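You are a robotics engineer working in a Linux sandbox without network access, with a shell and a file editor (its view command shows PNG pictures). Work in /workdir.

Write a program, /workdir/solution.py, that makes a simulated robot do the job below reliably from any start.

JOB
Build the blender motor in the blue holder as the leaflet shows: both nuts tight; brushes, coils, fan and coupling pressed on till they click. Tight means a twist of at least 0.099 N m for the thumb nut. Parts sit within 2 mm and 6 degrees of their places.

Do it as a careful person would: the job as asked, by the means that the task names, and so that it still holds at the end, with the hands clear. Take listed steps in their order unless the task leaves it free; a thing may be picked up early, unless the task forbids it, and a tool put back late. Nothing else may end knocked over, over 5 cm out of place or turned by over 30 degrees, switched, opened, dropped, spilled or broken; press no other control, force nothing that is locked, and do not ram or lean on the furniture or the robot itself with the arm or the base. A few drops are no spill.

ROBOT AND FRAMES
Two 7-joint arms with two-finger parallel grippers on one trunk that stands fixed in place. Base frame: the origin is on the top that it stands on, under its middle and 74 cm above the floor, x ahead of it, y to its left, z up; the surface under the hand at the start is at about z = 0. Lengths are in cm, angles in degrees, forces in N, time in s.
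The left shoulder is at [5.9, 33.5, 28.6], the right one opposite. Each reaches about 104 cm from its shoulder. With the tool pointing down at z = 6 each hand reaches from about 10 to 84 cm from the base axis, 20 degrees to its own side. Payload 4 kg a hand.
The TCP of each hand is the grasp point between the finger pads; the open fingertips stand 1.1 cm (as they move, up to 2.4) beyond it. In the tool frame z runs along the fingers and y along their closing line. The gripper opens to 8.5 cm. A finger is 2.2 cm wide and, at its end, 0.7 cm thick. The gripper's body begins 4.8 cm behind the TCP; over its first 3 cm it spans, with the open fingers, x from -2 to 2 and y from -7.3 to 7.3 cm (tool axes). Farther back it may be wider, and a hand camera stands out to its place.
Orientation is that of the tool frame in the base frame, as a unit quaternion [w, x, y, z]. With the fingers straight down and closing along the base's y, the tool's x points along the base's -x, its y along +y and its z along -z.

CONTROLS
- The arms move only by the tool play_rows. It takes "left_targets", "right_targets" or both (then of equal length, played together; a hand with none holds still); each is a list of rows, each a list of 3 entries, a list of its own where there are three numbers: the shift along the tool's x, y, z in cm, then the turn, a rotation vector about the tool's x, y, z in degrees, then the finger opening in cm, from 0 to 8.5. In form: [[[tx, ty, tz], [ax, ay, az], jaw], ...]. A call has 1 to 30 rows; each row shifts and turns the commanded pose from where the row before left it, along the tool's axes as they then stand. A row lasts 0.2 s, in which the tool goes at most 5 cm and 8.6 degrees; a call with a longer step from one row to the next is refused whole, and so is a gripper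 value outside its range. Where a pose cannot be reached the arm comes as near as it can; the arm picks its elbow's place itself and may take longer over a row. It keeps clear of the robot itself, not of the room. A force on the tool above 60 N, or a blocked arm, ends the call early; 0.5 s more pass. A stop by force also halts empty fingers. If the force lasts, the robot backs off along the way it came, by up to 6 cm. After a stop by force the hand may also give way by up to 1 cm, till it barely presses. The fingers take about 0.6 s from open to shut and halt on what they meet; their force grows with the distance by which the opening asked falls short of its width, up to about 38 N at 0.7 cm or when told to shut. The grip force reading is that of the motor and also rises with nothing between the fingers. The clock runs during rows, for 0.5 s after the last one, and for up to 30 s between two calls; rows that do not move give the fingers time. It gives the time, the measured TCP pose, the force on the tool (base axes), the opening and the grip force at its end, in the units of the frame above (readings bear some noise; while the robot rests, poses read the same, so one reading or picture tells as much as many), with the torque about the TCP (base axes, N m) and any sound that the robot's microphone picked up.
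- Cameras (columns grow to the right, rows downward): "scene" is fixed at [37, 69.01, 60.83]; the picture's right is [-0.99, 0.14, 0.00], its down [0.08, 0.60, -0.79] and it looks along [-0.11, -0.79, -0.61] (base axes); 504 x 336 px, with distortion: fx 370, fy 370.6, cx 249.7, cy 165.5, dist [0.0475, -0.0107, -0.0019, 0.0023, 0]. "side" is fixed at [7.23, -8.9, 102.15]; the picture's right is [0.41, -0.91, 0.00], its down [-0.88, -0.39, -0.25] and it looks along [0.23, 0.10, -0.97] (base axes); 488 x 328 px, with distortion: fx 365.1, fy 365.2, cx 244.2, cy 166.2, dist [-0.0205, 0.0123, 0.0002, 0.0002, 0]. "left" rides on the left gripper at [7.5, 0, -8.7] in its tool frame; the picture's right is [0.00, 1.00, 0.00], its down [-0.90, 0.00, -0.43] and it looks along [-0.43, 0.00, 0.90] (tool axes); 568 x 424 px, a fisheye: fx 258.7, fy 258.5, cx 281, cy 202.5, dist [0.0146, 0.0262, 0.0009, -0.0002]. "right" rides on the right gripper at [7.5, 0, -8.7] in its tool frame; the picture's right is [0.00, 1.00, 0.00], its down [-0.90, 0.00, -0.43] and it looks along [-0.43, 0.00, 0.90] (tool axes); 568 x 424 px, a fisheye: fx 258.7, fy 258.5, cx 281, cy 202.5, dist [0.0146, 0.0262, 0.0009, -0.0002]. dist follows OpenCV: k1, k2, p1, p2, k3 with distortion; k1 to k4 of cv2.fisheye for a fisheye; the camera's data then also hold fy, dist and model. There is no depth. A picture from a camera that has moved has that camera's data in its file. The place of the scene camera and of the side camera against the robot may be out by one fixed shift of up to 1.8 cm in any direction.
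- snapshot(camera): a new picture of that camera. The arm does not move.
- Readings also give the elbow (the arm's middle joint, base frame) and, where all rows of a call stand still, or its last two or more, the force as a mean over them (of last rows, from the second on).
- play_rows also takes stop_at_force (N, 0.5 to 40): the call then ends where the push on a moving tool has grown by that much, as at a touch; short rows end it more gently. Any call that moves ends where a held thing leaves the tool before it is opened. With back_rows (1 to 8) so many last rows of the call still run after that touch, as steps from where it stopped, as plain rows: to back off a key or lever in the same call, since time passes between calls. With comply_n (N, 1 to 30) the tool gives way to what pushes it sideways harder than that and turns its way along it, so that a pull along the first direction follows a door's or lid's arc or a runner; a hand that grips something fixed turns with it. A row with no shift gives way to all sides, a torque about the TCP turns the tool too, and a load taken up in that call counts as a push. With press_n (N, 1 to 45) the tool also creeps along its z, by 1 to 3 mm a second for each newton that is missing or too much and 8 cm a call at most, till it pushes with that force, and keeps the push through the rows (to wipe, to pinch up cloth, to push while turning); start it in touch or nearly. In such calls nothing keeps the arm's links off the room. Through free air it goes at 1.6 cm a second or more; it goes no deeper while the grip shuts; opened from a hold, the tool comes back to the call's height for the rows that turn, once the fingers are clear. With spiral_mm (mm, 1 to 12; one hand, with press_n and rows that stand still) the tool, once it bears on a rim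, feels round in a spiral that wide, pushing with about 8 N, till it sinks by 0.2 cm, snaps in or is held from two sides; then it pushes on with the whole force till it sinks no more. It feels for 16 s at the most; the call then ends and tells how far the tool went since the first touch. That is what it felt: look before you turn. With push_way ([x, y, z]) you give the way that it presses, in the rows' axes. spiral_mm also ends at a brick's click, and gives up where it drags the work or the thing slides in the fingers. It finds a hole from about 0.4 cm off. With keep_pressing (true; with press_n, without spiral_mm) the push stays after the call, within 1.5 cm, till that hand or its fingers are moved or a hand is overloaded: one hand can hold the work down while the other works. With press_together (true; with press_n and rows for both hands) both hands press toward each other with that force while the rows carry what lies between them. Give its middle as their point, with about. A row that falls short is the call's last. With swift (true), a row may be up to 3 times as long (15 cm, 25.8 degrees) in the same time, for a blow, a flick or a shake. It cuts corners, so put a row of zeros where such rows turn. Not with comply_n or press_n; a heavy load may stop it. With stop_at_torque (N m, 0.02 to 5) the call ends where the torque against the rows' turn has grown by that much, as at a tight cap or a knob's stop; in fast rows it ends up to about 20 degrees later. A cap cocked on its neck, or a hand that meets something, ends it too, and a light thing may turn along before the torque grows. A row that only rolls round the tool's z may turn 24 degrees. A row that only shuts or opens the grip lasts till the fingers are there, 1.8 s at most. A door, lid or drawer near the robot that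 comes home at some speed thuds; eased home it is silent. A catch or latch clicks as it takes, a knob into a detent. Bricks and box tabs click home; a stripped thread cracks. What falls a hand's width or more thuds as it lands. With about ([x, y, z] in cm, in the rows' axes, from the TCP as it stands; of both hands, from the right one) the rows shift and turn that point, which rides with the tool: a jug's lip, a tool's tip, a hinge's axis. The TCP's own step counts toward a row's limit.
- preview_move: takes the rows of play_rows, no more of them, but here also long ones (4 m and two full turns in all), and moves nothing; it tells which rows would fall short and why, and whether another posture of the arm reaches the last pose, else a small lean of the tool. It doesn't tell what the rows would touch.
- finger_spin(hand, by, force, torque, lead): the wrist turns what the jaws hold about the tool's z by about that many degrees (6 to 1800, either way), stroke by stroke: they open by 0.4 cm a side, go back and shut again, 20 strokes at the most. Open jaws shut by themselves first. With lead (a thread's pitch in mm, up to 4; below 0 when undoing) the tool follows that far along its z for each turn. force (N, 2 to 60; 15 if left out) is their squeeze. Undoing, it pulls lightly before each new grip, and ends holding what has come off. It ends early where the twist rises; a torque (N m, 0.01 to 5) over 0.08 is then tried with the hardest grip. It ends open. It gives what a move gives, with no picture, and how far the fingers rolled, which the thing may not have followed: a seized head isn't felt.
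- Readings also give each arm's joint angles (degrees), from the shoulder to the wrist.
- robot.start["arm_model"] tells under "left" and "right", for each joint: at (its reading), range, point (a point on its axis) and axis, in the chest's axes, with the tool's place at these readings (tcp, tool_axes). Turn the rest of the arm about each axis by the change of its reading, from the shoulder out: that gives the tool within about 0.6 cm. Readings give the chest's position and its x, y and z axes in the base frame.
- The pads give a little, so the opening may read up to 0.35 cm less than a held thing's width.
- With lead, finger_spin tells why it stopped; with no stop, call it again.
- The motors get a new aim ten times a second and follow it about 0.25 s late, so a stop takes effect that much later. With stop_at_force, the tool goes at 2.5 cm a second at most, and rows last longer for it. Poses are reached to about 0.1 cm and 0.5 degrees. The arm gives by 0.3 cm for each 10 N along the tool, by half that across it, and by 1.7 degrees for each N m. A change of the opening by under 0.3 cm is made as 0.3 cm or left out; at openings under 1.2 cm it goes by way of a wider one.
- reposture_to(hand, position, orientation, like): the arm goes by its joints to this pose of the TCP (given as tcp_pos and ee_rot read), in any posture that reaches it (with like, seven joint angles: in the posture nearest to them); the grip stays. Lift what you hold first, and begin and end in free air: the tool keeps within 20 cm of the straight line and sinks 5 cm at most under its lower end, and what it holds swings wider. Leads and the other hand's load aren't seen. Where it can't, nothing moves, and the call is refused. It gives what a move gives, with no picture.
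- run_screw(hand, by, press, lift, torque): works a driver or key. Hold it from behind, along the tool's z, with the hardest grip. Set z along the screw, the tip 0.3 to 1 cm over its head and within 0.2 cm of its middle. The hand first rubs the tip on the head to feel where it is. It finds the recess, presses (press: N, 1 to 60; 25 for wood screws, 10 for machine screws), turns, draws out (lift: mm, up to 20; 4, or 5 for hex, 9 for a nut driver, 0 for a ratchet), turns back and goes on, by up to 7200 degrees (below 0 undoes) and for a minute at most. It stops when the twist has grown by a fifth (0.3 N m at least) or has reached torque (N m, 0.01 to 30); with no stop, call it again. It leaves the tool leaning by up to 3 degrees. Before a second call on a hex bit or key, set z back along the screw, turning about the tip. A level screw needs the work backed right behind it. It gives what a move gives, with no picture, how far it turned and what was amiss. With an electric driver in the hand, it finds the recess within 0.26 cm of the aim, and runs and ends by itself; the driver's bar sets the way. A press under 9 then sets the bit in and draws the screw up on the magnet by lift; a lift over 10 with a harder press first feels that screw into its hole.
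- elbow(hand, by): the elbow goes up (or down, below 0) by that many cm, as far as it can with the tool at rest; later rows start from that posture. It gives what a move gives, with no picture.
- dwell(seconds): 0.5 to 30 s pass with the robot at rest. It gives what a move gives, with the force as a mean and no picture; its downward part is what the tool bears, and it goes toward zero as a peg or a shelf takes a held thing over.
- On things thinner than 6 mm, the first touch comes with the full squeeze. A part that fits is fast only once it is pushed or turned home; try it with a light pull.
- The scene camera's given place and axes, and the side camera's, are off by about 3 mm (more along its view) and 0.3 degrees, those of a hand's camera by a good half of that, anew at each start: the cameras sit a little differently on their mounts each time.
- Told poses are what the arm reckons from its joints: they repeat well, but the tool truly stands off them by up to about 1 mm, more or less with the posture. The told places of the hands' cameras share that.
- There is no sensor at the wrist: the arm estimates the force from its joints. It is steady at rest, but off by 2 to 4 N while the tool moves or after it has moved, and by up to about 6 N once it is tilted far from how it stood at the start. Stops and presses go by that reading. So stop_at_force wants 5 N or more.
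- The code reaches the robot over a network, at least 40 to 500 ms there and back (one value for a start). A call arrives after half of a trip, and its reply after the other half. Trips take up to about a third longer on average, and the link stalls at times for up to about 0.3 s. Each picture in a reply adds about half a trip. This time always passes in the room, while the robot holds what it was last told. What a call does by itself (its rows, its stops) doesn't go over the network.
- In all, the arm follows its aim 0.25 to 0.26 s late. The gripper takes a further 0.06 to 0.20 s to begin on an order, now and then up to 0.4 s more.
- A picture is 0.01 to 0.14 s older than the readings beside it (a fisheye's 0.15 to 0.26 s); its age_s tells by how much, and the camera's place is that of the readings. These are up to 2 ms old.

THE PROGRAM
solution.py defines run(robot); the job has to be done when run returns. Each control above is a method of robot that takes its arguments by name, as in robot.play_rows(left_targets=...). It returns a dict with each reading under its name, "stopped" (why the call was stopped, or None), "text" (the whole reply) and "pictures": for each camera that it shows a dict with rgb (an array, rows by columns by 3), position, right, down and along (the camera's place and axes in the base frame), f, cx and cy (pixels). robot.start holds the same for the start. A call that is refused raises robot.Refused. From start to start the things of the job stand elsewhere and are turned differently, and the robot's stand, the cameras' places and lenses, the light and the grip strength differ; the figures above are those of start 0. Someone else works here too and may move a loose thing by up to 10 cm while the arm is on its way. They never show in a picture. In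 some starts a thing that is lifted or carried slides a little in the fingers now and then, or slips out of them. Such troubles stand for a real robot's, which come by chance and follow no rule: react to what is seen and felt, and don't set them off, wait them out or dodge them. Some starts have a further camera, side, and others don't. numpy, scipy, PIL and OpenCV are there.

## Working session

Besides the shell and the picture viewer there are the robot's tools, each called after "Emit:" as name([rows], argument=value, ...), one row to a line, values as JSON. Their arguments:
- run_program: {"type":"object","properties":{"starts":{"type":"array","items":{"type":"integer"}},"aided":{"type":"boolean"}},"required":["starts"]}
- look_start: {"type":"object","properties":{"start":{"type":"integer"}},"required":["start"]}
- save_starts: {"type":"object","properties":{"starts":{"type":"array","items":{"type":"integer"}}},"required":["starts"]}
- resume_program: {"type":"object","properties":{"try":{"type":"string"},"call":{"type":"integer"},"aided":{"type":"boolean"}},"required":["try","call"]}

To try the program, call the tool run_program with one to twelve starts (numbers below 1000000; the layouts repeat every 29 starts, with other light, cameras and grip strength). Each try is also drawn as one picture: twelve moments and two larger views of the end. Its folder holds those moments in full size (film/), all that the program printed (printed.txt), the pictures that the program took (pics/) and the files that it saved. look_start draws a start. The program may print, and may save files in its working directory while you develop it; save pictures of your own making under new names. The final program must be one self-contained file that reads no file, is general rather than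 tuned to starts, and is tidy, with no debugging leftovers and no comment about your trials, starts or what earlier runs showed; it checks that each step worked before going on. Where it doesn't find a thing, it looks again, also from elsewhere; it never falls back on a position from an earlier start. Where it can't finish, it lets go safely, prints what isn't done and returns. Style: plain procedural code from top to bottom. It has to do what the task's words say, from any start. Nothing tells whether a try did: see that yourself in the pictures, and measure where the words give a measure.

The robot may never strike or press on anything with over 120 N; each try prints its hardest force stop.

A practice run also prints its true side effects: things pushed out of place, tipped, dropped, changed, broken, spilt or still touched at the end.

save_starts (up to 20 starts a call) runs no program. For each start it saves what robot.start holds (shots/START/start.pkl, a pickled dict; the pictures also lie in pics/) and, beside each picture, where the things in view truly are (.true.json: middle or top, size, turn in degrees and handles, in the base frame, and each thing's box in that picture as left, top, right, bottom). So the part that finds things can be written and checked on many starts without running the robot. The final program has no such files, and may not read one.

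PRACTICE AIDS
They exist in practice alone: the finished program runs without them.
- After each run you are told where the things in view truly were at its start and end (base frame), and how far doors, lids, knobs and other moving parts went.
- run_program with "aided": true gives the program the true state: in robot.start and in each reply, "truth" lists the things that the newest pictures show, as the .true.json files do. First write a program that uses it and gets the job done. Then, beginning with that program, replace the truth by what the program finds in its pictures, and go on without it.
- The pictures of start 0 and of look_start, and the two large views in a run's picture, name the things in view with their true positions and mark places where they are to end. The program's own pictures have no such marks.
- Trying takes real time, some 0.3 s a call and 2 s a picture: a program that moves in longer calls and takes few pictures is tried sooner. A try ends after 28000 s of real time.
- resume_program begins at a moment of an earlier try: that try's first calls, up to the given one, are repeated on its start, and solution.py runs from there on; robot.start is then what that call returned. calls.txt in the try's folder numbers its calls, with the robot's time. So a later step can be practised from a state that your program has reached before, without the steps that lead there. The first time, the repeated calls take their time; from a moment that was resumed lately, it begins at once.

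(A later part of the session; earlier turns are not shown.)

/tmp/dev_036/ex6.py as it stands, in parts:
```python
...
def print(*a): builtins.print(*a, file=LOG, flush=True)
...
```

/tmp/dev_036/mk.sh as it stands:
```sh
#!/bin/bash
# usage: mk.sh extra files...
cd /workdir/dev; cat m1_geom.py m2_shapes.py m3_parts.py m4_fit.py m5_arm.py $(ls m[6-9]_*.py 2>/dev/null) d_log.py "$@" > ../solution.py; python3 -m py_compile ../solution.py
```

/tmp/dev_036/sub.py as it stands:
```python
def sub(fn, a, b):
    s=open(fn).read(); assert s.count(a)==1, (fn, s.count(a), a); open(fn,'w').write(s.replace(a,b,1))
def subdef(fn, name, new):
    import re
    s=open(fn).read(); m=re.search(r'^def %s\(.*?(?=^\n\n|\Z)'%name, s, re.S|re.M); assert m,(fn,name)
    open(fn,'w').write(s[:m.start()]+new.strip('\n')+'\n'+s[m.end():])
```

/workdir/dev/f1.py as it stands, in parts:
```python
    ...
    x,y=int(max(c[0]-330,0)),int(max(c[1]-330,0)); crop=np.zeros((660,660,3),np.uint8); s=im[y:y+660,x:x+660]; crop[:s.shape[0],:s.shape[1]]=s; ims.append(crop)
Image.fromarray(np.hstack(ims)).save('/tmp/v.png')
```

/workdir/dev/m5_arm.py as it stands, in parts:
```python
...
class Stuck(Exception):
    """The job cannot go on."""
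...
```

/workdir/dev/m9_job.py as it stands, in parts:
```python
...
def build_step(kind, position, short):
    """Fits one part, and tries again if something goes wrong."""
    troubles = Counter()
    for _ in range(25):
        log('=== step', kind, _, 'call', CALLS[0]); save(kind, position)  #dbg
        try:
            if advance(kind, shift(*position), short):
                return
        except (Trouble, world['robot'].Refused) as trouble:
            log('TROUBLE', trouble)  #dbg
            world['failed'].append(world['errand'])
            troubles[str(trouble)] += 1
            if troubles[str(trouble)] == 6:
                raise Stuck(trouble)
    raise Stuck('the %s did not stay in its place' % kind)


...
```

Emit:
run_program(starts=[290,291,292,293,299,300,302,303,304,305,306,307])

```text
start 290: the program ran to its end; ended at 3059 s after 1356 calls; force stops 0; side effects: none; picture: runs/038_start290/film.png
truly, at the start (base frame, cm): wound stator middle [30.7, 28.4, 2.5], turned -88.0 degrees; wound rotor middle [34.5, -0.9, 6.7], turned -100.0 degrees; brush plate middle [31.1, 18.4, 1.3], turned -88.0 degrees; bridge bracket middle [40.2, 28.7, 1.6], turned -88.0 degrees; shaft bearing middle [29.5, -20.1, 0.8], turned -112.0 degrees; long spacer middle [27.1, -26.1, 1.4], turned -112.0 degrees; short spacer middle [24.7, -32.1, 0.9], turned -112.0 degrees; shaft bearing middle [35.2, -22.3, 0.8], turned -112.0 degrees; long spacer middle [32.8, -28.4, 1.4], turned -112.0 degrees; short spacer middle [30.4, -34.4, 0.9], turned -112.0 degrees; thumb nut middle [41.0, -24.6, 1.1], turned -112.0 degrees; carbon brush middle [35.2, -23.3, 1.8], turned -96.0 degrees; choke coil middle [15.9, 12.8, 0.6], turned 3.0 degrees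; thumb nut middle [38.6, -30.7, 1.1], turned -112.0 degrees; carbon brush middle [8.8, 23.5, 0.6], turned 125.0 degrees; choke coil middle [10.3, 1.5, 0.6], turned -176.0 degrees
truly, at the end (base frame, cm): wound stator middle [25.0, 0.1, 4.4], turned -91.0 degrees; wound rotor middle [25.0, 0.0, 6.8], turned -119.0 degrees; brush plate middle [25.0, 0.1, 6.9], turned -90.0 degrees; bridge bracket middle [25.0, 0.1, 8.2], turned -91.0 degrees; shaft bearing middle [25.0, 0.0, 1.5], turned -119.0 degrees; long spacer middle [25.0, -2.2, 2.1], turned -123.0 degrees; short spacer middle [25.0, -2.2, 6.2], turned -32.0 degrees; shaft bearing middle [25.0, 0.0, 9.4], turned -90.0 degrees; long spacer middle [25.0, 2.3, 2.1], turned -122.0 degrees; short spacer middle [25.0, 2.3, 6.2], turned -45.0 degrees; thumb nut middle [25.0, -2.2, 9.7], turned -174.0 degrees; carbon brush middle [26.9, 0.1, 7.4], turned 89.0 degrees; choke coil middle [22.9, 0.1, 9.5], turned 91.0 degrees; thumb nut middle [25.0, 2.3, 9.7], turned 176.0 degrees; carbon brush middle [23.2, 0.1, 7.4], turned -90.0 degrees; choke coil middle [27.2, 0.0, 9.5], turned 61.0 degrees
The motor is built.

start 291: the program ran to its end; ended at 2764 s after 1230 calls; force stops 0; side effects: none; picture: runs/038_start291/film.png
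truly, at the start (base frame, cm): wound stator middle [85.0, 11.4, 2.5], turned 162.0 degrees; wound rotor middle [51.2, -9.5, 6.7], turned 177.0 degrees; brush plate middle [75.5, 14.5, 1.3], turned 162.0 degrees; bridge bracket middle [82.1, 2.3, 1.6], turned 162.0 degrees; shaft bearing middle [25.6, 13.8, 0.8], turned -157.0 degrees; long spacer middle [19.7, 11.2, 1.4], turned -157.0 degrees; short spacer middle [13.7, 8.6, 0.9], turned -157.0 degrees; shaft bearing middle [28.1, 8.1, 0.8], turned -157.0 degrees; long spacer middle [22.2, 5.5, 1.4], turned -157.0 degrees; short spacer middle [16.2, 2.9, 0.9], turned -157.0 degrees; thumb nut middle [30.6, 2.4, 1.1], turned -157.0 degrees; carbon brush middle [46.2, -15.3, 0.6], turned -144.0 degrees; choke coil middle [74.8, -7.9, 0.6], turned 101.0 degrees; thumb nut middle [24.6, -0.2, 1.1], turned -157.0 degrees; carbon brush middle [40.3, -4.1, 0.6], turned -163.0 degrees; choke coil middle [60.7, 1.6, 0.6], turned -99.0 degrees
truly, at the end (base frame, cm): wound stator middle [50.0, 5.0, 4.4], turned -1.0 degrees; wound rotor middle [50.0, 5.0, 6.8], turned -164.0 degrees; brush plate middle [50.0, 5.0, 6.9], turned 179.0 degrees; bridge bracket middle [50.0, 5.0, 8.2], turned -1.0 degrees; shaft bearing middle [50.0, 5.0, 9.4], turned 179.0 degrees; long spacer middle [47.8, 5.0, 2.1], turned 166.0 degrees; shaft bearing middle [50.0, 5.0, 1.5], turned 150.0 degrees; long spacer middle [52.3, 5.0, 2.1], turned 170.0 degrees; thumb nut middle [52.3, 4.9, 9.7], turned 102.0 degrees; carbon brush middle [50.0, 3.1, 7.4], turned 0.0 degrees; choke coil middle [50.0, 2.8, 9.5], turned 74.0 degrees; thumb nut middle [47.8, 5.0, 9.7], turned -151.0 degrees; carbon brush middle [50.0, 6.8, 7.4], turned 0.0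 degrees; choke coil middle [50.0, 7.1, 9.5], turned -9.0 degrees; cooling fan middle [50.0, 5.0, 11.4], turned 150.0 degrees; star coupling middle [50.0, 5.0, 12.9], turned -91.0 degrees
The motor is built.

start 292: the program ran to its end; ended at 2541 s after 1242 calls; force stops 0; side effects: none; picture: runs/038_start292/film.png
truly, at the start (base frame, cm): wound stator middle [81.1, 2.0, 2.5], turned 180.0 degrees; wound rotor middle [50.6, -3.1, 6.7], turned -174.0 degrees; brush plate middle [71.1, 2.1, 1.3], turned 180.0 degrees; bridge bracket middle [81.1, -7.5, 1.6], turned 180.0 degrees; shaft bearing middle [30.3, 10.6, 0.8], turned 147.0 degrees; long spacer middle [24.8, 14.1, 1.4], turned 147.0 degrees; short spacer middle [19.3, 17.6, 0.9], turned 147.0 degrees; shaft bearing middle [26.9, 5.3, 0.8], turned 147.0 degrees; long spacer middle [21.4, 8.9, 1.4], turned 147.0 degrees; short spacer middle [16.0, 12.4, 0.9], turned 147.0 degrees; thumb nut middle [23.6, 0.1, 1.1], turned 147.0 degrees; carbon brush middle [52.4, -14.3, 0.6], turned 64.0 degrees; choke coil middle [33.4, 5.3, 0.6], turned -44.0 degrees; thumb nut middle [18.1, 3.6, 1.1], turned 147.0 degrees; carbon brush middle [39.6, -12.0, 0.6], turned 180.0 degrees; choke coil middle [61.2, 14.3, 0.6], turned -130.0 degrees
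truly, at the end (base frame, cm): wound stator middle [50.1, 5.0, 4.4], turned 0.0 degrees; wound rotor middle [50.0, 5.0, 6.8], turned -165.0 degrees; brush plate middle [50.0, 5.0, 6.9], turned 179.0 degrees; bridge bracket middle [50.0, 5.0, 8.2], turned 179.0 degrees; shaft bearing middle [50.1, 5.0, 1.5], turned 90.0 degrees; long spacer middle [52.3, 5.0, 2.1], turned 125.0 degrees; short spacer middle [52.3, 5.0, 6.2], turned 149.0 degrees; shaft bearing middle [50.0, 5.1, 9.4], turned 120.0 degrees; long spacer middle [47.8, 5.1, 2.1], turned 126.0 degrees; short spacer middle [47.8, 5.0, 6.2], turned 149.0 degrees; thumb nut middle [52.3, 5.0, 9.7], turned 173.0 degrees; carbon brush middle [50.0, 3.2, 7.4], turned 0.0 degrees; choke coil middle [50.0, 2.9, 9.5], turned -35.0 degrees; thumb nut middle [47.8, 5.0, 9.7], turned 21.0 degrees; carbon brush middle [50.1, 6.9, 7.4], turned -1.0 degrees; choke coil middle [50.1, 7.2, 9.5], turned 20.0 degrees
The motor is built.

start 293: the program ran to its end; ended at 2417 s after 1256 calls; force stops 0; side effects: none; picture: runs/038_start293/film.png
truly, at the start (base frame, cm): wound stator middle [18.6, -21.3, 2.5], turned 12.0 degrees; wound rotor middle [46.0, 2.7, 6.7], turned -3.0 degrees; brush plate middle [28.4, -19.3, 1.3], turned 12.0 degrees; bridge bracket middle [16.7, -12.0, 1.6], turned 12.0 degrees; shaft bearing middle [63.3, -13.4, 0.8], turned -2.0 degrees; long spacer middle [69.8, -13.6, 1.4], turned -2.0 degrees; short spacer middle [76.3, -13.7, 0.9], turned -2.0 degrees; shaft bearing middle [63.5, -7.2, 0.8], turned -2.0 degrees; long spacer middle [70.0, -7.4, 1.4], turned -2.0 degrees; short spacer middle [76.5, -7.5, 0.9], turned -2.0 degrees; thumb nut middle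 [63.7, -1.0, 1.1], turned -2.0 degrees; carbon brush middle [48.9, -22.8, 0.6], turned 102.0 degrees; choke coil middle [91.0, -7.7, 0.6], turned -54.0 degrees; thumb nut middle [70.2, -1.2, 1.1], turned -2.0 degrees; carbon brush middle [54.1, -5.4, 0.6], turned 27.0 degrees; choke coil middle [36.8, 8.7, 0.6], turned 62.0 degrees
truly, at the end (base frame, cm): wound stator middle [45.0, -10.0, 4.4], turned 180.0 degrees; wound rotor middle [45.0, -10.0, 6.8], turned -10.0 degrees; brush plate middle [45.0, -10.0, 6.9], turned 179.0 degrees; bridge bracket middle [45.0, -9.9, 8.2], turned 179.0 degrees; shaft bearing middle [45.0, -10.0, 1.5], turned -15.0 degrees; long spacer middle [47.2, -10.0, 2.1], turned 22.0 degrees; short spacer middle [47.3, -10.0, 6.2], turned 58.0 degrees; shaft bearing middle [45.0, -10.0, 9.4], turned -30.0 degrees; long spacer middle [42.8, -9.9, 2.1], turned 8.0 degrees; short spacer middle [42.8, -9.9, 6.2], turned 59.0 degrees; thumb nut middle [47.3, -10.0, 9.7], turned -89.0 degrees; carbon brush middle [45.0, -11.8, 7.4], turned 0.0 degrees; choke coil middle [45.0, -12.1, 9.5], turned -119.0 degrees; thumb nut middle [42.8, -10.0, 9.7], turned -87.0 degrees; carbon brush middle [45.0, -8.1, 7.4], turned 179.0 degrees; choke coil middle [45.0, -7.8, 9.5], turned 49.0 degrees
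The motor is built.

start 299: the program ran to its end; ended at 2437 s after 1321 calls; force stops 0; side effects: none; picture: runs/038_start299/film.png
truly, at the start (base frame, cm): wound stator middle [81.9, -0.4, 2.5], turned -176.0 degrees; wound rotor middle [50.6, -7.7, 6.7], turned -174.0 degrees; brush plate middle [71.9, -1.1, 1.3], turned -176.0 degrees; bridge bracket middle [82.5, -9.9, 1.6], turned -176.0 degrees; shaft bearing middle [27.0, 7.4, 0.8], turned 177.0 degrees; long spacer middle [20.6, 7.7, 1.4], turned 177.0 degrees; short spacer middle [14.1, 8.0, 0.9], turned 177.0 degrees; shaft bearing middle [26.8, 1.2, 0.8], turned 177.0 degrees; long spacer middle [20.3, 1.5, 1.4], turned 177.0 degrees; short spacer middle [13.8, 1.8, 0.9], turned 177.0 degrees; thumb nut middle [26.5, -5.0, 1.1], turned 177.0 degrees; carbon brush middle [37.6, 13.6, 0.6], turned -72.0 degrees; choke coil middle [70.7, 6.9, 0.6], turned 68.0 degrees; thumb nut middle [20.0, -4.7, 1.1], turned 177.0 degrees; carbon brush middle [77.1, -14.4, 1.0], turned -110.0 degrees; choke coil middle [71.3, -13.5, 1.0], turned 149.0 degrees
truly, at the end (base frame, cm): wound stator middle [50.0, 5.0, 4.4], turned 180.0 degrees; wound rotor middle [50.0, 5.0, 6.8], turned -167.0 degrees; brush plate middle [50.0, 5.0, 6.9], turned 180.0 degrees; bridge bracket middle [50.0, 5.0, 8.2], turned 180.0 degrees; shaft bearing middle [50.0, 5.0, 1.5], turned 119.0 degrees; long spacer middle [52.2, 4.9, 2.1], turned 138.0 degrees; short spacer middle [52.2, 5.0, 6.2], turned -180.0 degrees; shaft bearing middle [50.0, 5.0, 9.4], turned 149.0 degrees; long spacer middle [47.7, 5.0, 2.1], turned 128.0 degrees; short spacer middle [47.8, 5.0, 6.2], turned 121.0 degrees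; thumb nut middle [52.3, 4.9, 9.7], turned -170.0 degrees; carbon brush middle [50.0, 6.8, 7.4], turned 0.0 degrees; choke coil middle [50.0, 7.1, 9.5], turned -164.0 degrees; thumb nut middle [47.8, 5.0, 9.7], turned -173.0 degrees; carbon brush middle [50.0, 3.1, 7.4], turned 0.0 degrees; choke coil middle [50.0, 2.8, 9.5], turned 32.0 degrees
The motor is built.

start 300: the program ran to its end; ended at 2303 s after 1197 calls; force stops 0; side effects: none; picture: runs/038_start300/film.png
truly, at the start (base frame, cm): wound stator middle [26.4, 28.6, 2.5], turned -91.0 degrees; wound rotor middle [37.5, 0.0, 6.7], turned -84.0 degrees; brush plate middle [26.1, 18.6, 1.3], turned -91.0 degrees; bridge bracket middle [35.9, 28.4, 1.6], turned -91.0 degrees; shaft bearing middle [29.6, -20.2, 0.8], turned -105.0 degrees; long spacer middle [28.0, -26.5, 1.4], turned -105.0 degrees; short spacer middle [26.3, -32.8, 0.9], turned -105.0 degrees; shaft bearing middle [35.6, -21.8, 0.8], turned -105.0 degrees; long spacer middle [33.9, -28.1, 1.4], turned -105.0 degrees; short spacer middle [32.2, -34.4, 0.9], turned -105.0 degrees; thumb nut middle [41.6, -23.5, 1.1], turned -105.0 degrees; carbon brush middle [29.9, 41.1, 0.6], turned 77.0 degrees; choke coil middle [44.8, 2.7, 0.6], turned -32.0 degrees; thumb nut middle [39.9, -29.7, 1.1], turned -105.0 degrees; carbon brush middle [44.6, 9.9, 0.6], turned -29.0 degrees; choke coil middle [41.6, -26.8, 1.0], turned 110.0 degrees
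truly, at the end (base frame, cm): wound stator middle [25.0, 0.0, 4.4], turned -90.0 degrees; wound rotor middle [25.0, 0.0, 6.8], turned -103.0 degrees; brush plate middle [25.0, 0.0, 6.9], turned -90.0 degrees; bridge bracket middle [25.0, 0.0, 8.2], turned -90.0 degrees; shaft bearing middle [25.0, 0.0, 1.5], turned -104.0 degrees; long spacer middle [25.0, 2.3, 2.1], turned -108.0 degrees; short spacer middle [25.0, 2.3, 6.2], turned -32.0 degrees; shaft bearing middle [25.0, 0.1, 9.4], turned -120.0 degrees; long spacer middle [25.0, -2.2, 2.1], turned -121.0 degrees; short spacer middle [25.0, -2.2, 6.2], turned -84.0 degrees; thumb nut middle [25.0, 2.3, 9.7], turned 176.0 degrees; carbon brush middle [26.9, 0.0, 7.4], turned 90.0 degrees; choke coil middle [22.8, 0.0, 9.5], turned 73.0 degrees; thumb nut middle [25.0, -2.2, 9.7], turned -171.0 degrees; carbon brush middle [23.2, 0.0, 7.4], turned -90.0 degrees; choke coil middle [27.1, 0.0, 9.5], turned -70.0 degrees
The motor is built.

start 302: the program ran to its end; ended at 2565 s after 1307 calls; force stops 0; side effects: none; picture: runs/038_start302/film.png
truly, at the start (base frame, cm): wound stator middle [20.4, 22.5, 2.5], turned -88.0 degrees; wound rotor middle [35.9, -9.3, 6.7], turned -98.0 degrees; brush plate middle [20.8, 12.5, 1.3], turned -88.0 degrees; bridge bracket middle [29.9, 22.9, 1.6], turned -88.0 degrees; shaft bearing middle [17.4, -32.3, 0.8], turned -91.0 degrees; long spacer middle [17.3, -38.8, 1.4], turned -91.0 degrees; short spacer middle [17.3, -45.3, 0.9], turned -91.0 degrees; shaft bearing middle [23.6, -32.4, 0.8], turned -91.0 degrees; long spacer middle [23.5, -38.9, 1.4], turned -91.0 degrees; short spacer middle [23.5, -45.4, 0.9], turned -91.0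 degrees; thumb nut middle [29.8, -32.5, 1.1], turned -91.0 degrees; carbon brush middle [12.7, 25.7, 0.8], turned 168.0 degrees; choke coil middle [22.0, -32.6, 1.0], turned 179.0 degrees; thumb nut middle [29.7, -39.0, 1.1], turned -91.0 degrees; carbon brush middle [39.5, 23.8, 0.6], turned -17.0 degrees; choke coil middle [30.7, -30.2, 1.0], turned 161.0 degrees
truly, at the end (base frame, cm): wound stator middle [25.0, -10.0, 4.4], turned -90.0 degrees; wound rotor middle [25.0, -10.0, 6.8], turned -107.0 degrees; brush plate middle [25.0, -10.0, 6.9], turned -90.0 degrees; bridge bracket middle [25.0, -10.0, 8.2], turned -90.0 degrees; shaft bearing middle [25.0, -10.0, 9.4], turned -120.0 degrees; long spacer middle [25.0, -7.8, 2.1], turned -128.0 degrees; shaft bearing middle [25.0, -10.0, 1.5], turned -90.0 degrees; long spacer middle [25.0, -12.3, 2.1], turned -120.0 degrees; thumb nut middle [25.0, -12.3, 9.7], turned -111.0 degrees; carbon brush middle [23.2, -10.0, 7.4], turned 90.0 degrees; choke coil middle [22.9, -10.0, 9.5], turned 29.0 degrees; thumb nut middle [25.0, -7.8, 9.7], turned 100.0 degrees; carbon brush middle [26.9, -10.0, 7.4], turned -90.0 degrees; choke coil middle [27.2, -10.0, 9.5], turned 92.0 degrees; cooling fan middle [25.0, -10.0, 11.4], turned -60.0 degrees; star coupling middle [25.0, -10.0, 12.9], turned 106.0 degrees
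The motor is built.

start 303: the program ran to its end; ended at 2547 s after 1282 calls; force stops 0; side effects: none; picture: runs/038_start303/film.png
truly, at the start (base frame, cm): wound stator middle [84.1, 9.0, 2.5], turned -179.0 degrees; wound rotor middle [53.8, 2.3, 6.7], turned 180.0 degrees; brush plate middle [74.1, 8.8, 1.3], turned -179.0 degrees; bridge bracket middle [84.4, -0.5, 1.6], turned -179.0 degrees; shaft bearing middle [37.0, 10.2, 0.8], turned 180.0 degrees; long spacer middle [30.5, 10.2, 1.4], turned -180.0 degrees; short spacer middle [24.0, 10.2, 0.9], turned -180.0 degrees; shaft bearing middle [37.0, 4.0, 0.8], turned 180.0 degrees; long spacer middle [30.5, 4.0, 1.4], turned -180.0 degrees; short spacer middle [24.0, 4.0, 0.9], turned -180.0 degrees; thumb nut middle [37.0, -2.2, 1.1], turned -180.0 degrees; carbon brush middle [62.5, 21.4, 0.6], turned 75.0 degrees; choke coil middle [28.3, -10.0, 0.6], turned -13.0 degrees; thumb nut middle [30.5, -2.2, 1.1], turned -180.0 degrees; carbon brush middle [49.2, 13.3, 1.2], turned 143.0 degrees; choke coil middle [20.3, -12.4, 0.6], turned -179.0 degrees
truly, at the end (base frame, cm): wound stator middle [55.1, 10.0, 4.4], turned -180.0 degrees; wound rotor middle [55.0, 10.0, 6.8], turned -179.0 degrees; brush plate middle [55.1, 9.9, 6.9], turned -180.0 degrees; bridge bracket middle [55.1, 9.9, 8.2], turned 180.0 degrees; shaft bearing middle [55.0, 10.0, 1.5], turned 135.0 degrees; long spacer middle [52.8, 10.0, 2.1], turned 144.0 degrees; shaft bearing middle [55.0, 9.9, 9.4], turned -164.0 degrees; long spacer middle [57.3, 9.9, 2.1], turned 170.0 degrees; thumb nut middle [52.8, 10.0, 9.7], turned 171.0 degrees; carbon brush middle [55.1, 11.8, 7.4], turned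 180.0 degrees; choke coil middle [55.1, 7.8, 9.5], turned 22.0 degrees; thumb nut middle [57.3, 10.0, 9.7], turned 168.0 degrees; carbon brush middle [55.1, 8.1, 7.4], turned 180.0 degrees; choke coil middle [55.1, 12.1, 9.5], turned -91.0 degrees; cooling fan middle [55.0, 10.0, 11.4], turned 150.0 degrees; star coupling middle [55.0, 10.0, 12.9], turned -136.0 degrees
The motor is built.

start 304: the program ran to its end; ended at 2459 s after 1233 calls; force stops 0; side effects: none; picture: runs/038_start304/film.png
truly, at the start (base frame, cm): wound stator middle [75.6, 15.9, 2.5], turned 174.0 degrees; wound rotor middle [49.4, -8.8, 6.7], turned -173.0 degrees; brush plate middle [65.6, 17.0, 1.3], turned 174.0 degrees; bridge bracket middle [74.6, 6.5, 1.6], turned 174.0 degrees; shaft bearing middle [25.6, 13.2, 0.8], turned -161.0 degrees; long spacer middle [19.5, 11.1, 1.4], turned -161.0 degrees; short spacer middle [13.3, 9.0, 0.9], turned -161.0 degrees; shaft bearing middle [27.6, 7.3, 0.8], turned -161.0 degrees; long spacer middle [21.5, 5.2, 1.4], turned -161.0 degrees; short spacer middle [15.3, 3.1, 0.9], turned -161.0 degrees; thumb nut middle [29.6, 1.4, 1.1], turned -161.0 degrees; carbon brush middle [64.8, 24.9, 0.8], turned 77.0 degrees; choke coil middle [61.0, 9.7, 1.0], turned -74.0 degrees; thumb nut middle [23.4, -0.7, 1.1], turned -161.0 degrees; carbon brush middle [67.8, 9.4, 1.0], turned 107.0 degrees; choke coil middle [47.0, 13.2, 0.6], turned -114.0 degrees
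truly, at the end (base frame, cm): wound stator middle [50.0, 5.0, 4.4], turned 180.0 degrees; wound rotor middle [50.0, 5.0, 6.8], turned -167.0 degrees; brush plate middle [50.0, 5.0, 6.9], turned 180.0 degrees; bridge bracket middle [50.0, 5.0, 8.2], turned 180.0 degrees; shaft bearing middle [50.0, 5.0, 9.4], turned 176.0 degrees; long spacer middle [47.8, 5.0, 2.1], turned 169.0 degrees; short spacer middle [47.8, 5.0, 6.2], turned -165.0 degrees; shaft bearing middle [50.0, 5.0, 1.5], turned 150.0 degrees; long spacer middle [52.3, 4.9, 2.1], turned 170.0 degrees; short spacer middle [52.3, 5.0, 6.2], turned 180.0 degrees; thumb nut middle [52.3, 5.0, 9.7], turned 100.0 degrees; carbon brush middle [50.0, 3.1, 7.4], turned 180.0 degrees; choke coil middle [50.0, 2.8, 9.5], turned 15.0 degrees; thumb nut middle [47.8, 5.0, 9.7], turned -156.0 degrees; carbon brush middle [50.0, 6.8, 7.4], turned 0.0 degrees; choke coil middle [50.0, 7.1, 9.5], turned 14.0 degrees
The motor is built.

start 305: the program ran to its end; ended at 2375 s after 1207 calls; force stops 0; side effects: none; picture: runs/038_start305/film.png
truly, at the start (base frame, cm): wound stator middle [80.1, 6.0, 2.5], turned -180.0 degrees; wound rotor middle [49.4, -3.7, 6.7], turned 175.0 degrees; brush plate middle [70.1, 6.0, 1.3], turned -180.0 degrees; bridge bracket middle [80.1, -3.5, 1.6], turned -180.0 degrees; shaft bearing middle [29.9, 5.9, 0.8], turned 170.0 degrees; long spacer middle [23.5, 7.0, 1.4], turned 170.0 degrees; short spacer middle [17.1, 8.1, 0.9], turned 170.0 degrees; shaft bearing middle [28.8, -0.2, 0.8], turned 170.0 degrees; long spacer middle [22.4, 0.9, 1.4], turned 170.0 degrees; short spacer middle [16.0, 2.0, 0.9], turned 170.0 degrees; thumb nut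 middle [27.7, -6.4, 1.1], turned 170.0 degrees; carbon brush middle [52.8, -12.8, 0.6], turned -171.0 degrees; choke coil middle [58.7, 14.3, 0.6], turned -87.0 degrees; thumb nut middle [21.3, -5.2, 1.1], turned 170.0 degrees; carbon brush middle [84.1, -4.3, 1.0], turned 82.0 degrees; choke coil middle [71.6, -0.2, 1.0], turned -123.0 degrees
truly, at the end (base frame, cm): wound stator middle [50.1, 5.0, 4.4], turned 180.0 degrees; wound rotor middle [50.1, 5.0, 6.8], turned -165.0 degrees; brush plate middle [50.1, 5.0, 6.9], turned 180.0 degrees; bridge bracket middle [50.0, 5.0, 8.2], turned 180.0 degrees; shaft bearing middle [50.1, 5.0, 1.5], turned 120.0 degrees; long spacer middle [47.8, 5.0, 2.1], turned 136.0 degrees; short spacer middle [47.8, 5.0, 6.2], turned 179.0 degrees; shaft bearing middle [50.1, 5.0, 9.4], turned -151.0 degrees; long spacer middle [52.3, 5.0, 2.1], turned 123.0 degrees; short spacer middle [52.3, 5.0, 6.2], turned 149.0 degrees; thumb nut middle [47.8, 5.0, 9.7], turned 168.0 degrees; carbon brush middle [50.1, 3.2, 7.4], turned 0.0 degrees; choke coil middle [50.0, 2.8, 9.5], turned 16.0 degrees; thumb nut middle [52.3, 5.0, 9.7], turned -170.0 degrees; carbon brush middle [50.1, 6.9, 7.4], turned -1.0 degrees; choke coil middle [50.1, 7.1, 9.5], turned 16.0 degrees
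The motor is built.

start 306: the program ran to its end; ended at 2394 s after 1201 calls; force stops 0; side effects: none; picture: runs/038_start306/film.png
truly, at the start (base frame, cm): wound stator middle [78.6, 4.6, 2.5], turned -177.0 degrees; wound rotor middle [50.1, -6.7, 6.7], turned 158.0 degrees; brush plate middle [68.6, 4.1, 1.3], turned -177.0 degrees; bridge bracket middle [79.1, -4.9, 1.6], turned -177.0 degrees; shaft bearing middle [31.1, 6.7, 0.8], turned 164.0 degrees; long spacer middle [24.9, 8.6, 1.4], turned 164.0 degrees; short spacer middle [18.6, 10.4, 0.9], turned 164.0 degrees; shaft bearing middle [29.3, 0.8, 0.8], turned 164.0 degrees; long spacer middle [23.1, 2.6, 1.4], turned 164.0 degrees; short spacer middle [16.9, 4.5, 0.9], turned 164.0 degrees; thumb nut middle [27.6, -5.2, 1.1], turned 164.0 degrees; carbon brush middle [92.0, 7.2, 0.6], turned -7.0 degrees; choke coil middle [23.6, -3.4, 1.0], turned 149.0 degrees; thumb nut middle [21.4, -3.3, 1.1], turned 164.0 degrees; carbon brush middle [34.5, -16.4, 0.6], turned 41.0 degrees; choke coil middle [52.9, -18.7, 0.6], turned -99.0 degrees
truly, at the end (base frame, cm): wound stator middle [50.0, 5.0, 4.4], turned 179.0 degrees; wound rotor middle [50.0, 5.0, 6.8], turned 164.0 degrees; brush plate middle [50.0, 5.0, 6.9], turned 179.0 degrees; bridge bracket middle [50.0, 5.0, 8.2], turned 179.0 degrees; shaft bearing middle [50.0, 5.0, 1.5], turned 119.0 degrees; long spacer middle [52.3, 5.0, 2.1], turned 134.0 degrees; shaft bearing middle [50.1, 5.0, 9.4], turned 149.0 degrees; long spacer middle [47.8, 5.0, 2.1], turned 135.0 degrees; thumb nut middle [52.3, 4.9, 9.7], turned 170.0 degrees; carbon brush middle [50.0, 3.2, 7.4], turned -1.0 degrees; choke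 coil middle [50.0, 2.9, 9.5], turned 16.0 degrees; thumb nut middle [47.8, 5.0, 9.7], turned 126.0 degrees; carbon brush middle [50.0, 6.9, 7.4], turned -180.0 degrees; choke coil middle [50.0, 7.2, 9.5], turned 11.0 degrees; cooling fan middle [50.0, 5.0, 11.4], turned 180.0 degrees; star coupling middle [50.0, 5.0, 12.9], turned -91.0 degrees
The motor is built.

start 307: the program ran to its end; ended at 2568 s after 1267 calls; force stops 0; side effects: none; picture: runs/038_start307/film.png
truly, at the start (base frame, cm): wound stator middle [80.9, 15.1, 2.5], turned 172.0 degrees; wound rotor middle [49.8, -2.7, 6.7], turned 179.0 degrees; brush plate middle [71.0, 16.4, 1.3], turned 172.0 degrees; bridge bracket middle [79.6, 5.7, 1.6], turned 172.0 degrees; shaft bearing middle [28.6, 8.4, 0.8], turned 174.0 degrees; long spacer middle [22.1, 9.0, 1.4], turned 174.0 degrees; short spacer middle [15.6, 9.6, 0.9], turned 174.0 degrees; shaft bearing middle [28.0, 2.2, 0.8], turned 174.0 degrees; long spacer middle [21.5, 2.8, 1.4], turned 174.0 degrees; short spacer middle [15.0, 3.5, 0.9], turned 174.0 degrees; thumb nut middle [27.4, -4.0, 1.1], turned 174.0 degrees; carbon brush middle [71.3, -11.1, 0.6], turned -133.0 degrees; choke coil middle [43.7, 23.1, 0.6], turned 179.0 degrees; thumb nut middle [20.9, -3.3, 1.1], turned 174.0 degrees; carbon brush middle [69.0, -5.3, 0.6], turned 121.0 degrees; choke coil middle [44.5, 1.8, 0.6], turned -123.0 degrees
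truly, at the end (base frame, cm): wound stator middle [50.1, 9.9, 4.4], turned 180.0 degrees; wound rotor middle [50.1, 10.0, 6.8], turned -164.0 degrees; brush plate middle [50.1, 9.9, 6.9], turned 180.0 degrees; bridge bracket middle [50.0, 9.9, 8.2], turned 180.0 degrees; shaft bearing middle [50.1, 10.0, 9.4], turned 149.0 degrees; long spacer middle [47.8, 10.0, 2.1], turned 142.0 degrees; short spacer middle [47.8, 10.0, 6.2], turned -179.0 degrees; shaft bearing middle [50.1, 9.9, 1.5], turned 90.0 degrees; long spacer middle [52.3, 9.9, 2.1], turned 144.0 degrees; short spacer middle [52.3, 9.9, 6.2], turned 149.0 degrees; thumb nut middle [47.8, 10.0, 9.7], turned 171.0 degrees; carbon brush middle [50.1, 11.8, 7.4], turned 0.0 degrees; choke coil middle [50.1, 12.1, 9.5], turned 11.0 degrees; thumb nut middle [52.3, 10.0, 9.7], turned -170.0 degrees; carbon brush middle [50.0, 8.1, 7.4], turned 0.0 degrees; choke coil middle [50.0, 7.8, 9.5], turned -15.0 degrees
The motor is built.
```

```bash
cp /workdir/solution.py /tmp/solution_038.py; rm -rf /tmp/dev_038; cp -r /workdir/dev /tmp/dev_038; cd /workdir/runs/038_start290; ls; ls film; ls pics | wc -l; ls pics | tail -6; head -5 calls.txt; grep -v -E "^[0-9]+ [0-9.]+ s (play_rows|reposture_to|snapshot|finger_spin)$" calls.txt | head; python3 -c "
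from PIL import Image; import glob
for f in sorted(glob.glob('film/*'))[-3:]: print(f, Image.open(f).size)"
```

```text
calls.txt
film
film.png
pics
printed.txt
solution.py
00_0s.png
01_52s.png
02_157s.png
03_261s.png
04_416s.png
05_813s.png
06_1002s.png
07_1373s.png
08_1688s.png
09_2089s.png
10_2854s.png
11_3059s.png
452
965_left.json
965_left.png
979_right.json
979_right.png
981_right.json
981_right.png
1 1.3 s play_rows
2 3.2 s play_rows
3 4.5 s play_rows
4 8.1 s reposture_to
5 11.7 s reposture_to
film/09_2089s.png (640, 400)
film/10_2854s.png (640, 400)
film/11_3059s.png (640, 400)
```

```bash
cd /workdir/dev; cat > ends.py <<'E'
import sys,glob,cv2,numpy as np
ims=[]
for d in sorted(glob.glob('/workdir/runs/%s_start*'%sys.argv[1])):
    F=sorted(glob.glob(d+'/film/*.png')); a=cv2.imread(F[-1]).astype(np.float32); b=cv2.imread(F[0]).astype(np.float32)
    o=lambda i: i[...,2]-0.5*i[...,1]-0.7*i[...,0]-0.3*np.abs(i[...,1]-0.4*i[...,2])
    s=cv2.GaussianBlur(o(a)-np.maximum(o(b),0),(0,0),2); y,x=np.unravel_index(s.argmax(),s.shape)
    c=cv2.getRectSubPix(a,(70,100),(float(x),float(y+28))).astype(np.uint8); c=cv2.resize(c,None,fx=4,fy=4,interpolation=cv2.INTER_CUBIC)
    cv2.putText(c,d.split('start')[-1],(4,18),0,0.6,(0,255,255),2); ims.append(c)
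while len(ims)%6: ims.append(ims[0]*0)
cv2.imwrite('/tmp/v.png',np.vstack([np.hstack(ims[i:i+6]) for i in range(0,len(ims),6)]))
E
python3 ends.py 038
```

```text
(no output)
```

View /tmp/v.png

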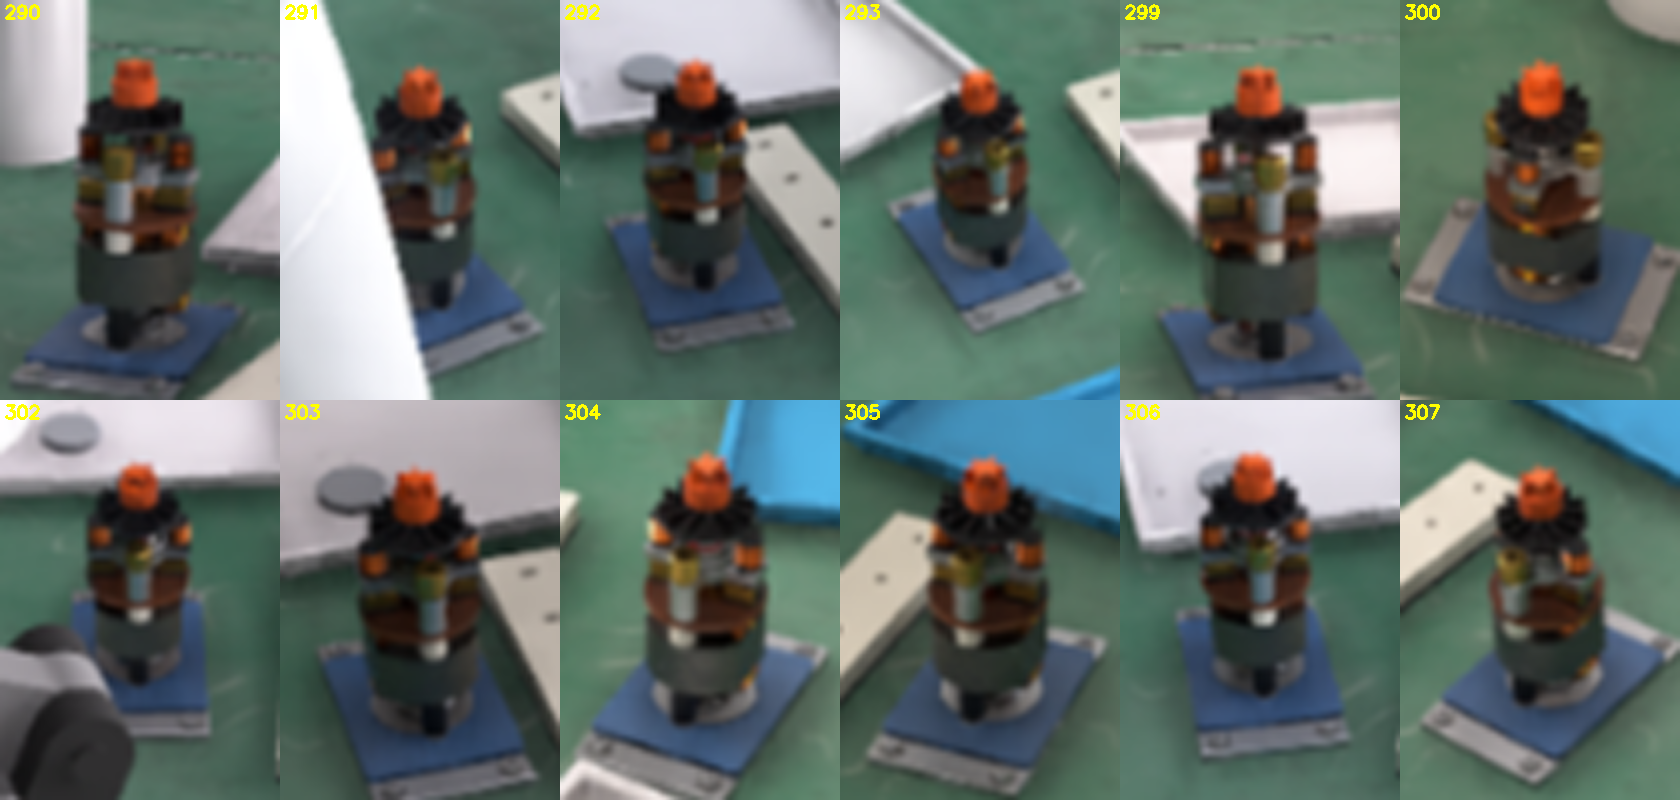

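```bash
cd /workdir/dev; cat x_drop.py; cat lg.sh f.sh; cd ../runs; for d in 03[357]_start*; do grep -B3 "slipped out" $d/log.txt | grep -E "^forget" | sed "s/^/$d /"; done
```

```text
# ---- recovery test: lets go of parts in the air on purpose
_take, _act, _build_step = take, act, build_step
DROP = {'left': None, 'armed': True, 'rng': None}
ODDS = {'long spacer': 0.25, 'short spacer': 0.25, 'nut': 0.3, 'brush': 0.15, 'coil': 0.15, 'bearing': 0.3}
def build_step(*a):
    if DROP['rng'] is None: DROP['rng'] = np.random.default_rng(int(world['robot'].start['pictures']['left']['rgb'].astype(np.int64).sum()))
    DROP['armed'] = True
    return _build_step(*a)
def take(part, plan):
    DROP['left'] = None
    _take(part, plan)
    if DROP['armed'] and DROP['rng'].random() < ODDS.get(part['kind'], 0.5):
        DROP['left'] = int(DROP['rng'].choice([1, 1, 2, 2, 3, 4]))
def act(control, **arguments):
    reply = _act(control, **arguments)
    held = [h for h in HANDS if world['held'][h] is not None]
    if held and DROP['left'] is not None:
        DROP['left'] -= 1
        if DROP['left'] == 0:
            DROP['left'], DROP['armed'], hand = None, False, held[0]
            part = world['held'][hand]
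            log('DROP', part['kind'], middle(part))
            row = lambda w: [[0, 0, 0], [0, 0, 0], float(w)]
            return _act('play_rows', **{hand + '_targets': [row(part['width'] + 0.8)] * 4 + [row(0)] * 5}) and _act('play_rows', **{hand + '_targets': [row(0)] * 5})
    return reply
#!/bin/bash
# lg.sh run width from-pattern lines
d=$(ls -d /workdir/runs/${1} /workdir/runs/${1}_* 2>/dev/null | head -1); grep -v '\. view' $d/log.txt | sed -n "/${3:-.}/,\$p" | awk '!/^   \./ || /TOUCH|stopped|spiral|heard/' | grep -v 'present?\|   ?\|calibrate' | sed 's/the commanded pose.*got//; s/the commanded pose is now the measured one//; s/stopped in row//; s/(\(left\|right\) hand)//; s/the force on the tool changed by as much as was asked/TOUCH/; s/array(//g; s/np.float64//; s/.push_way.: \[[^]]*\]//; s/  */ /g; s/\[ /[/g; s/ \]/]/g; s/-0\. /0 /g; s/0\. /0 /g' | head -${4:-60} | cut -c1-${2:-200}
#!/bin/bash
# f.sh run 'sed range' width
grep -v "\. view" ../runs/$1/log.txt | sed -n "$2" | grep -v "^   ?\|^vantage\|^outline\|wider\|^slid" | sed 's/stopped in row . (.* hand): the force on the tool changed.*/TOUCH/; s/stopped in row/STOP/; s/the commanded pose.*//; s/.push_way.: \[[^]]*\]//; s/array(//g; s/stop_at_force/saf/; s/  */ /g; s/\[ /[/g; s/ \]/]/g; s/ t[0-9]* / /; s/^ \. //' | cut -c1-${3:-120}
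033_start187 forget bridge [84.33 -0.38 18.6 ]
033_start191 forget brush [39.   31.01  2.06]
035_start224 forget bearing [50.23  5.06  3.93]
035_start230 forget brush [53.41 19.02  6.22]
035_start230 forget bridge [75.78 -7.46 17.91]
035_start253 forget long spacer [50.22  1.49 12.24]
037_start230 forget brush [69.01 25.04  1.84]
037_start254 forget brush [45.38 20.02 10.84]
037_start268 forget coil [59.95 22.02  1.92]
037_start272 forget brush [21.01 24.96  4.76]
```

```bash
cd /workdir/dev; cat > /tmp/ed.py <<'E'
from sub import *
sub('m9_job.py', """                raise Stuck(trouble)
""", """                raise Stuck(trouble)
            print('Trying again, because %s.' % trouble)
""")
E
PYTHONPATH=.:$PYTHONPATH python3 /tmp/ed.py; ./mk.sh x_drop.py
```

```text
(no output)
```

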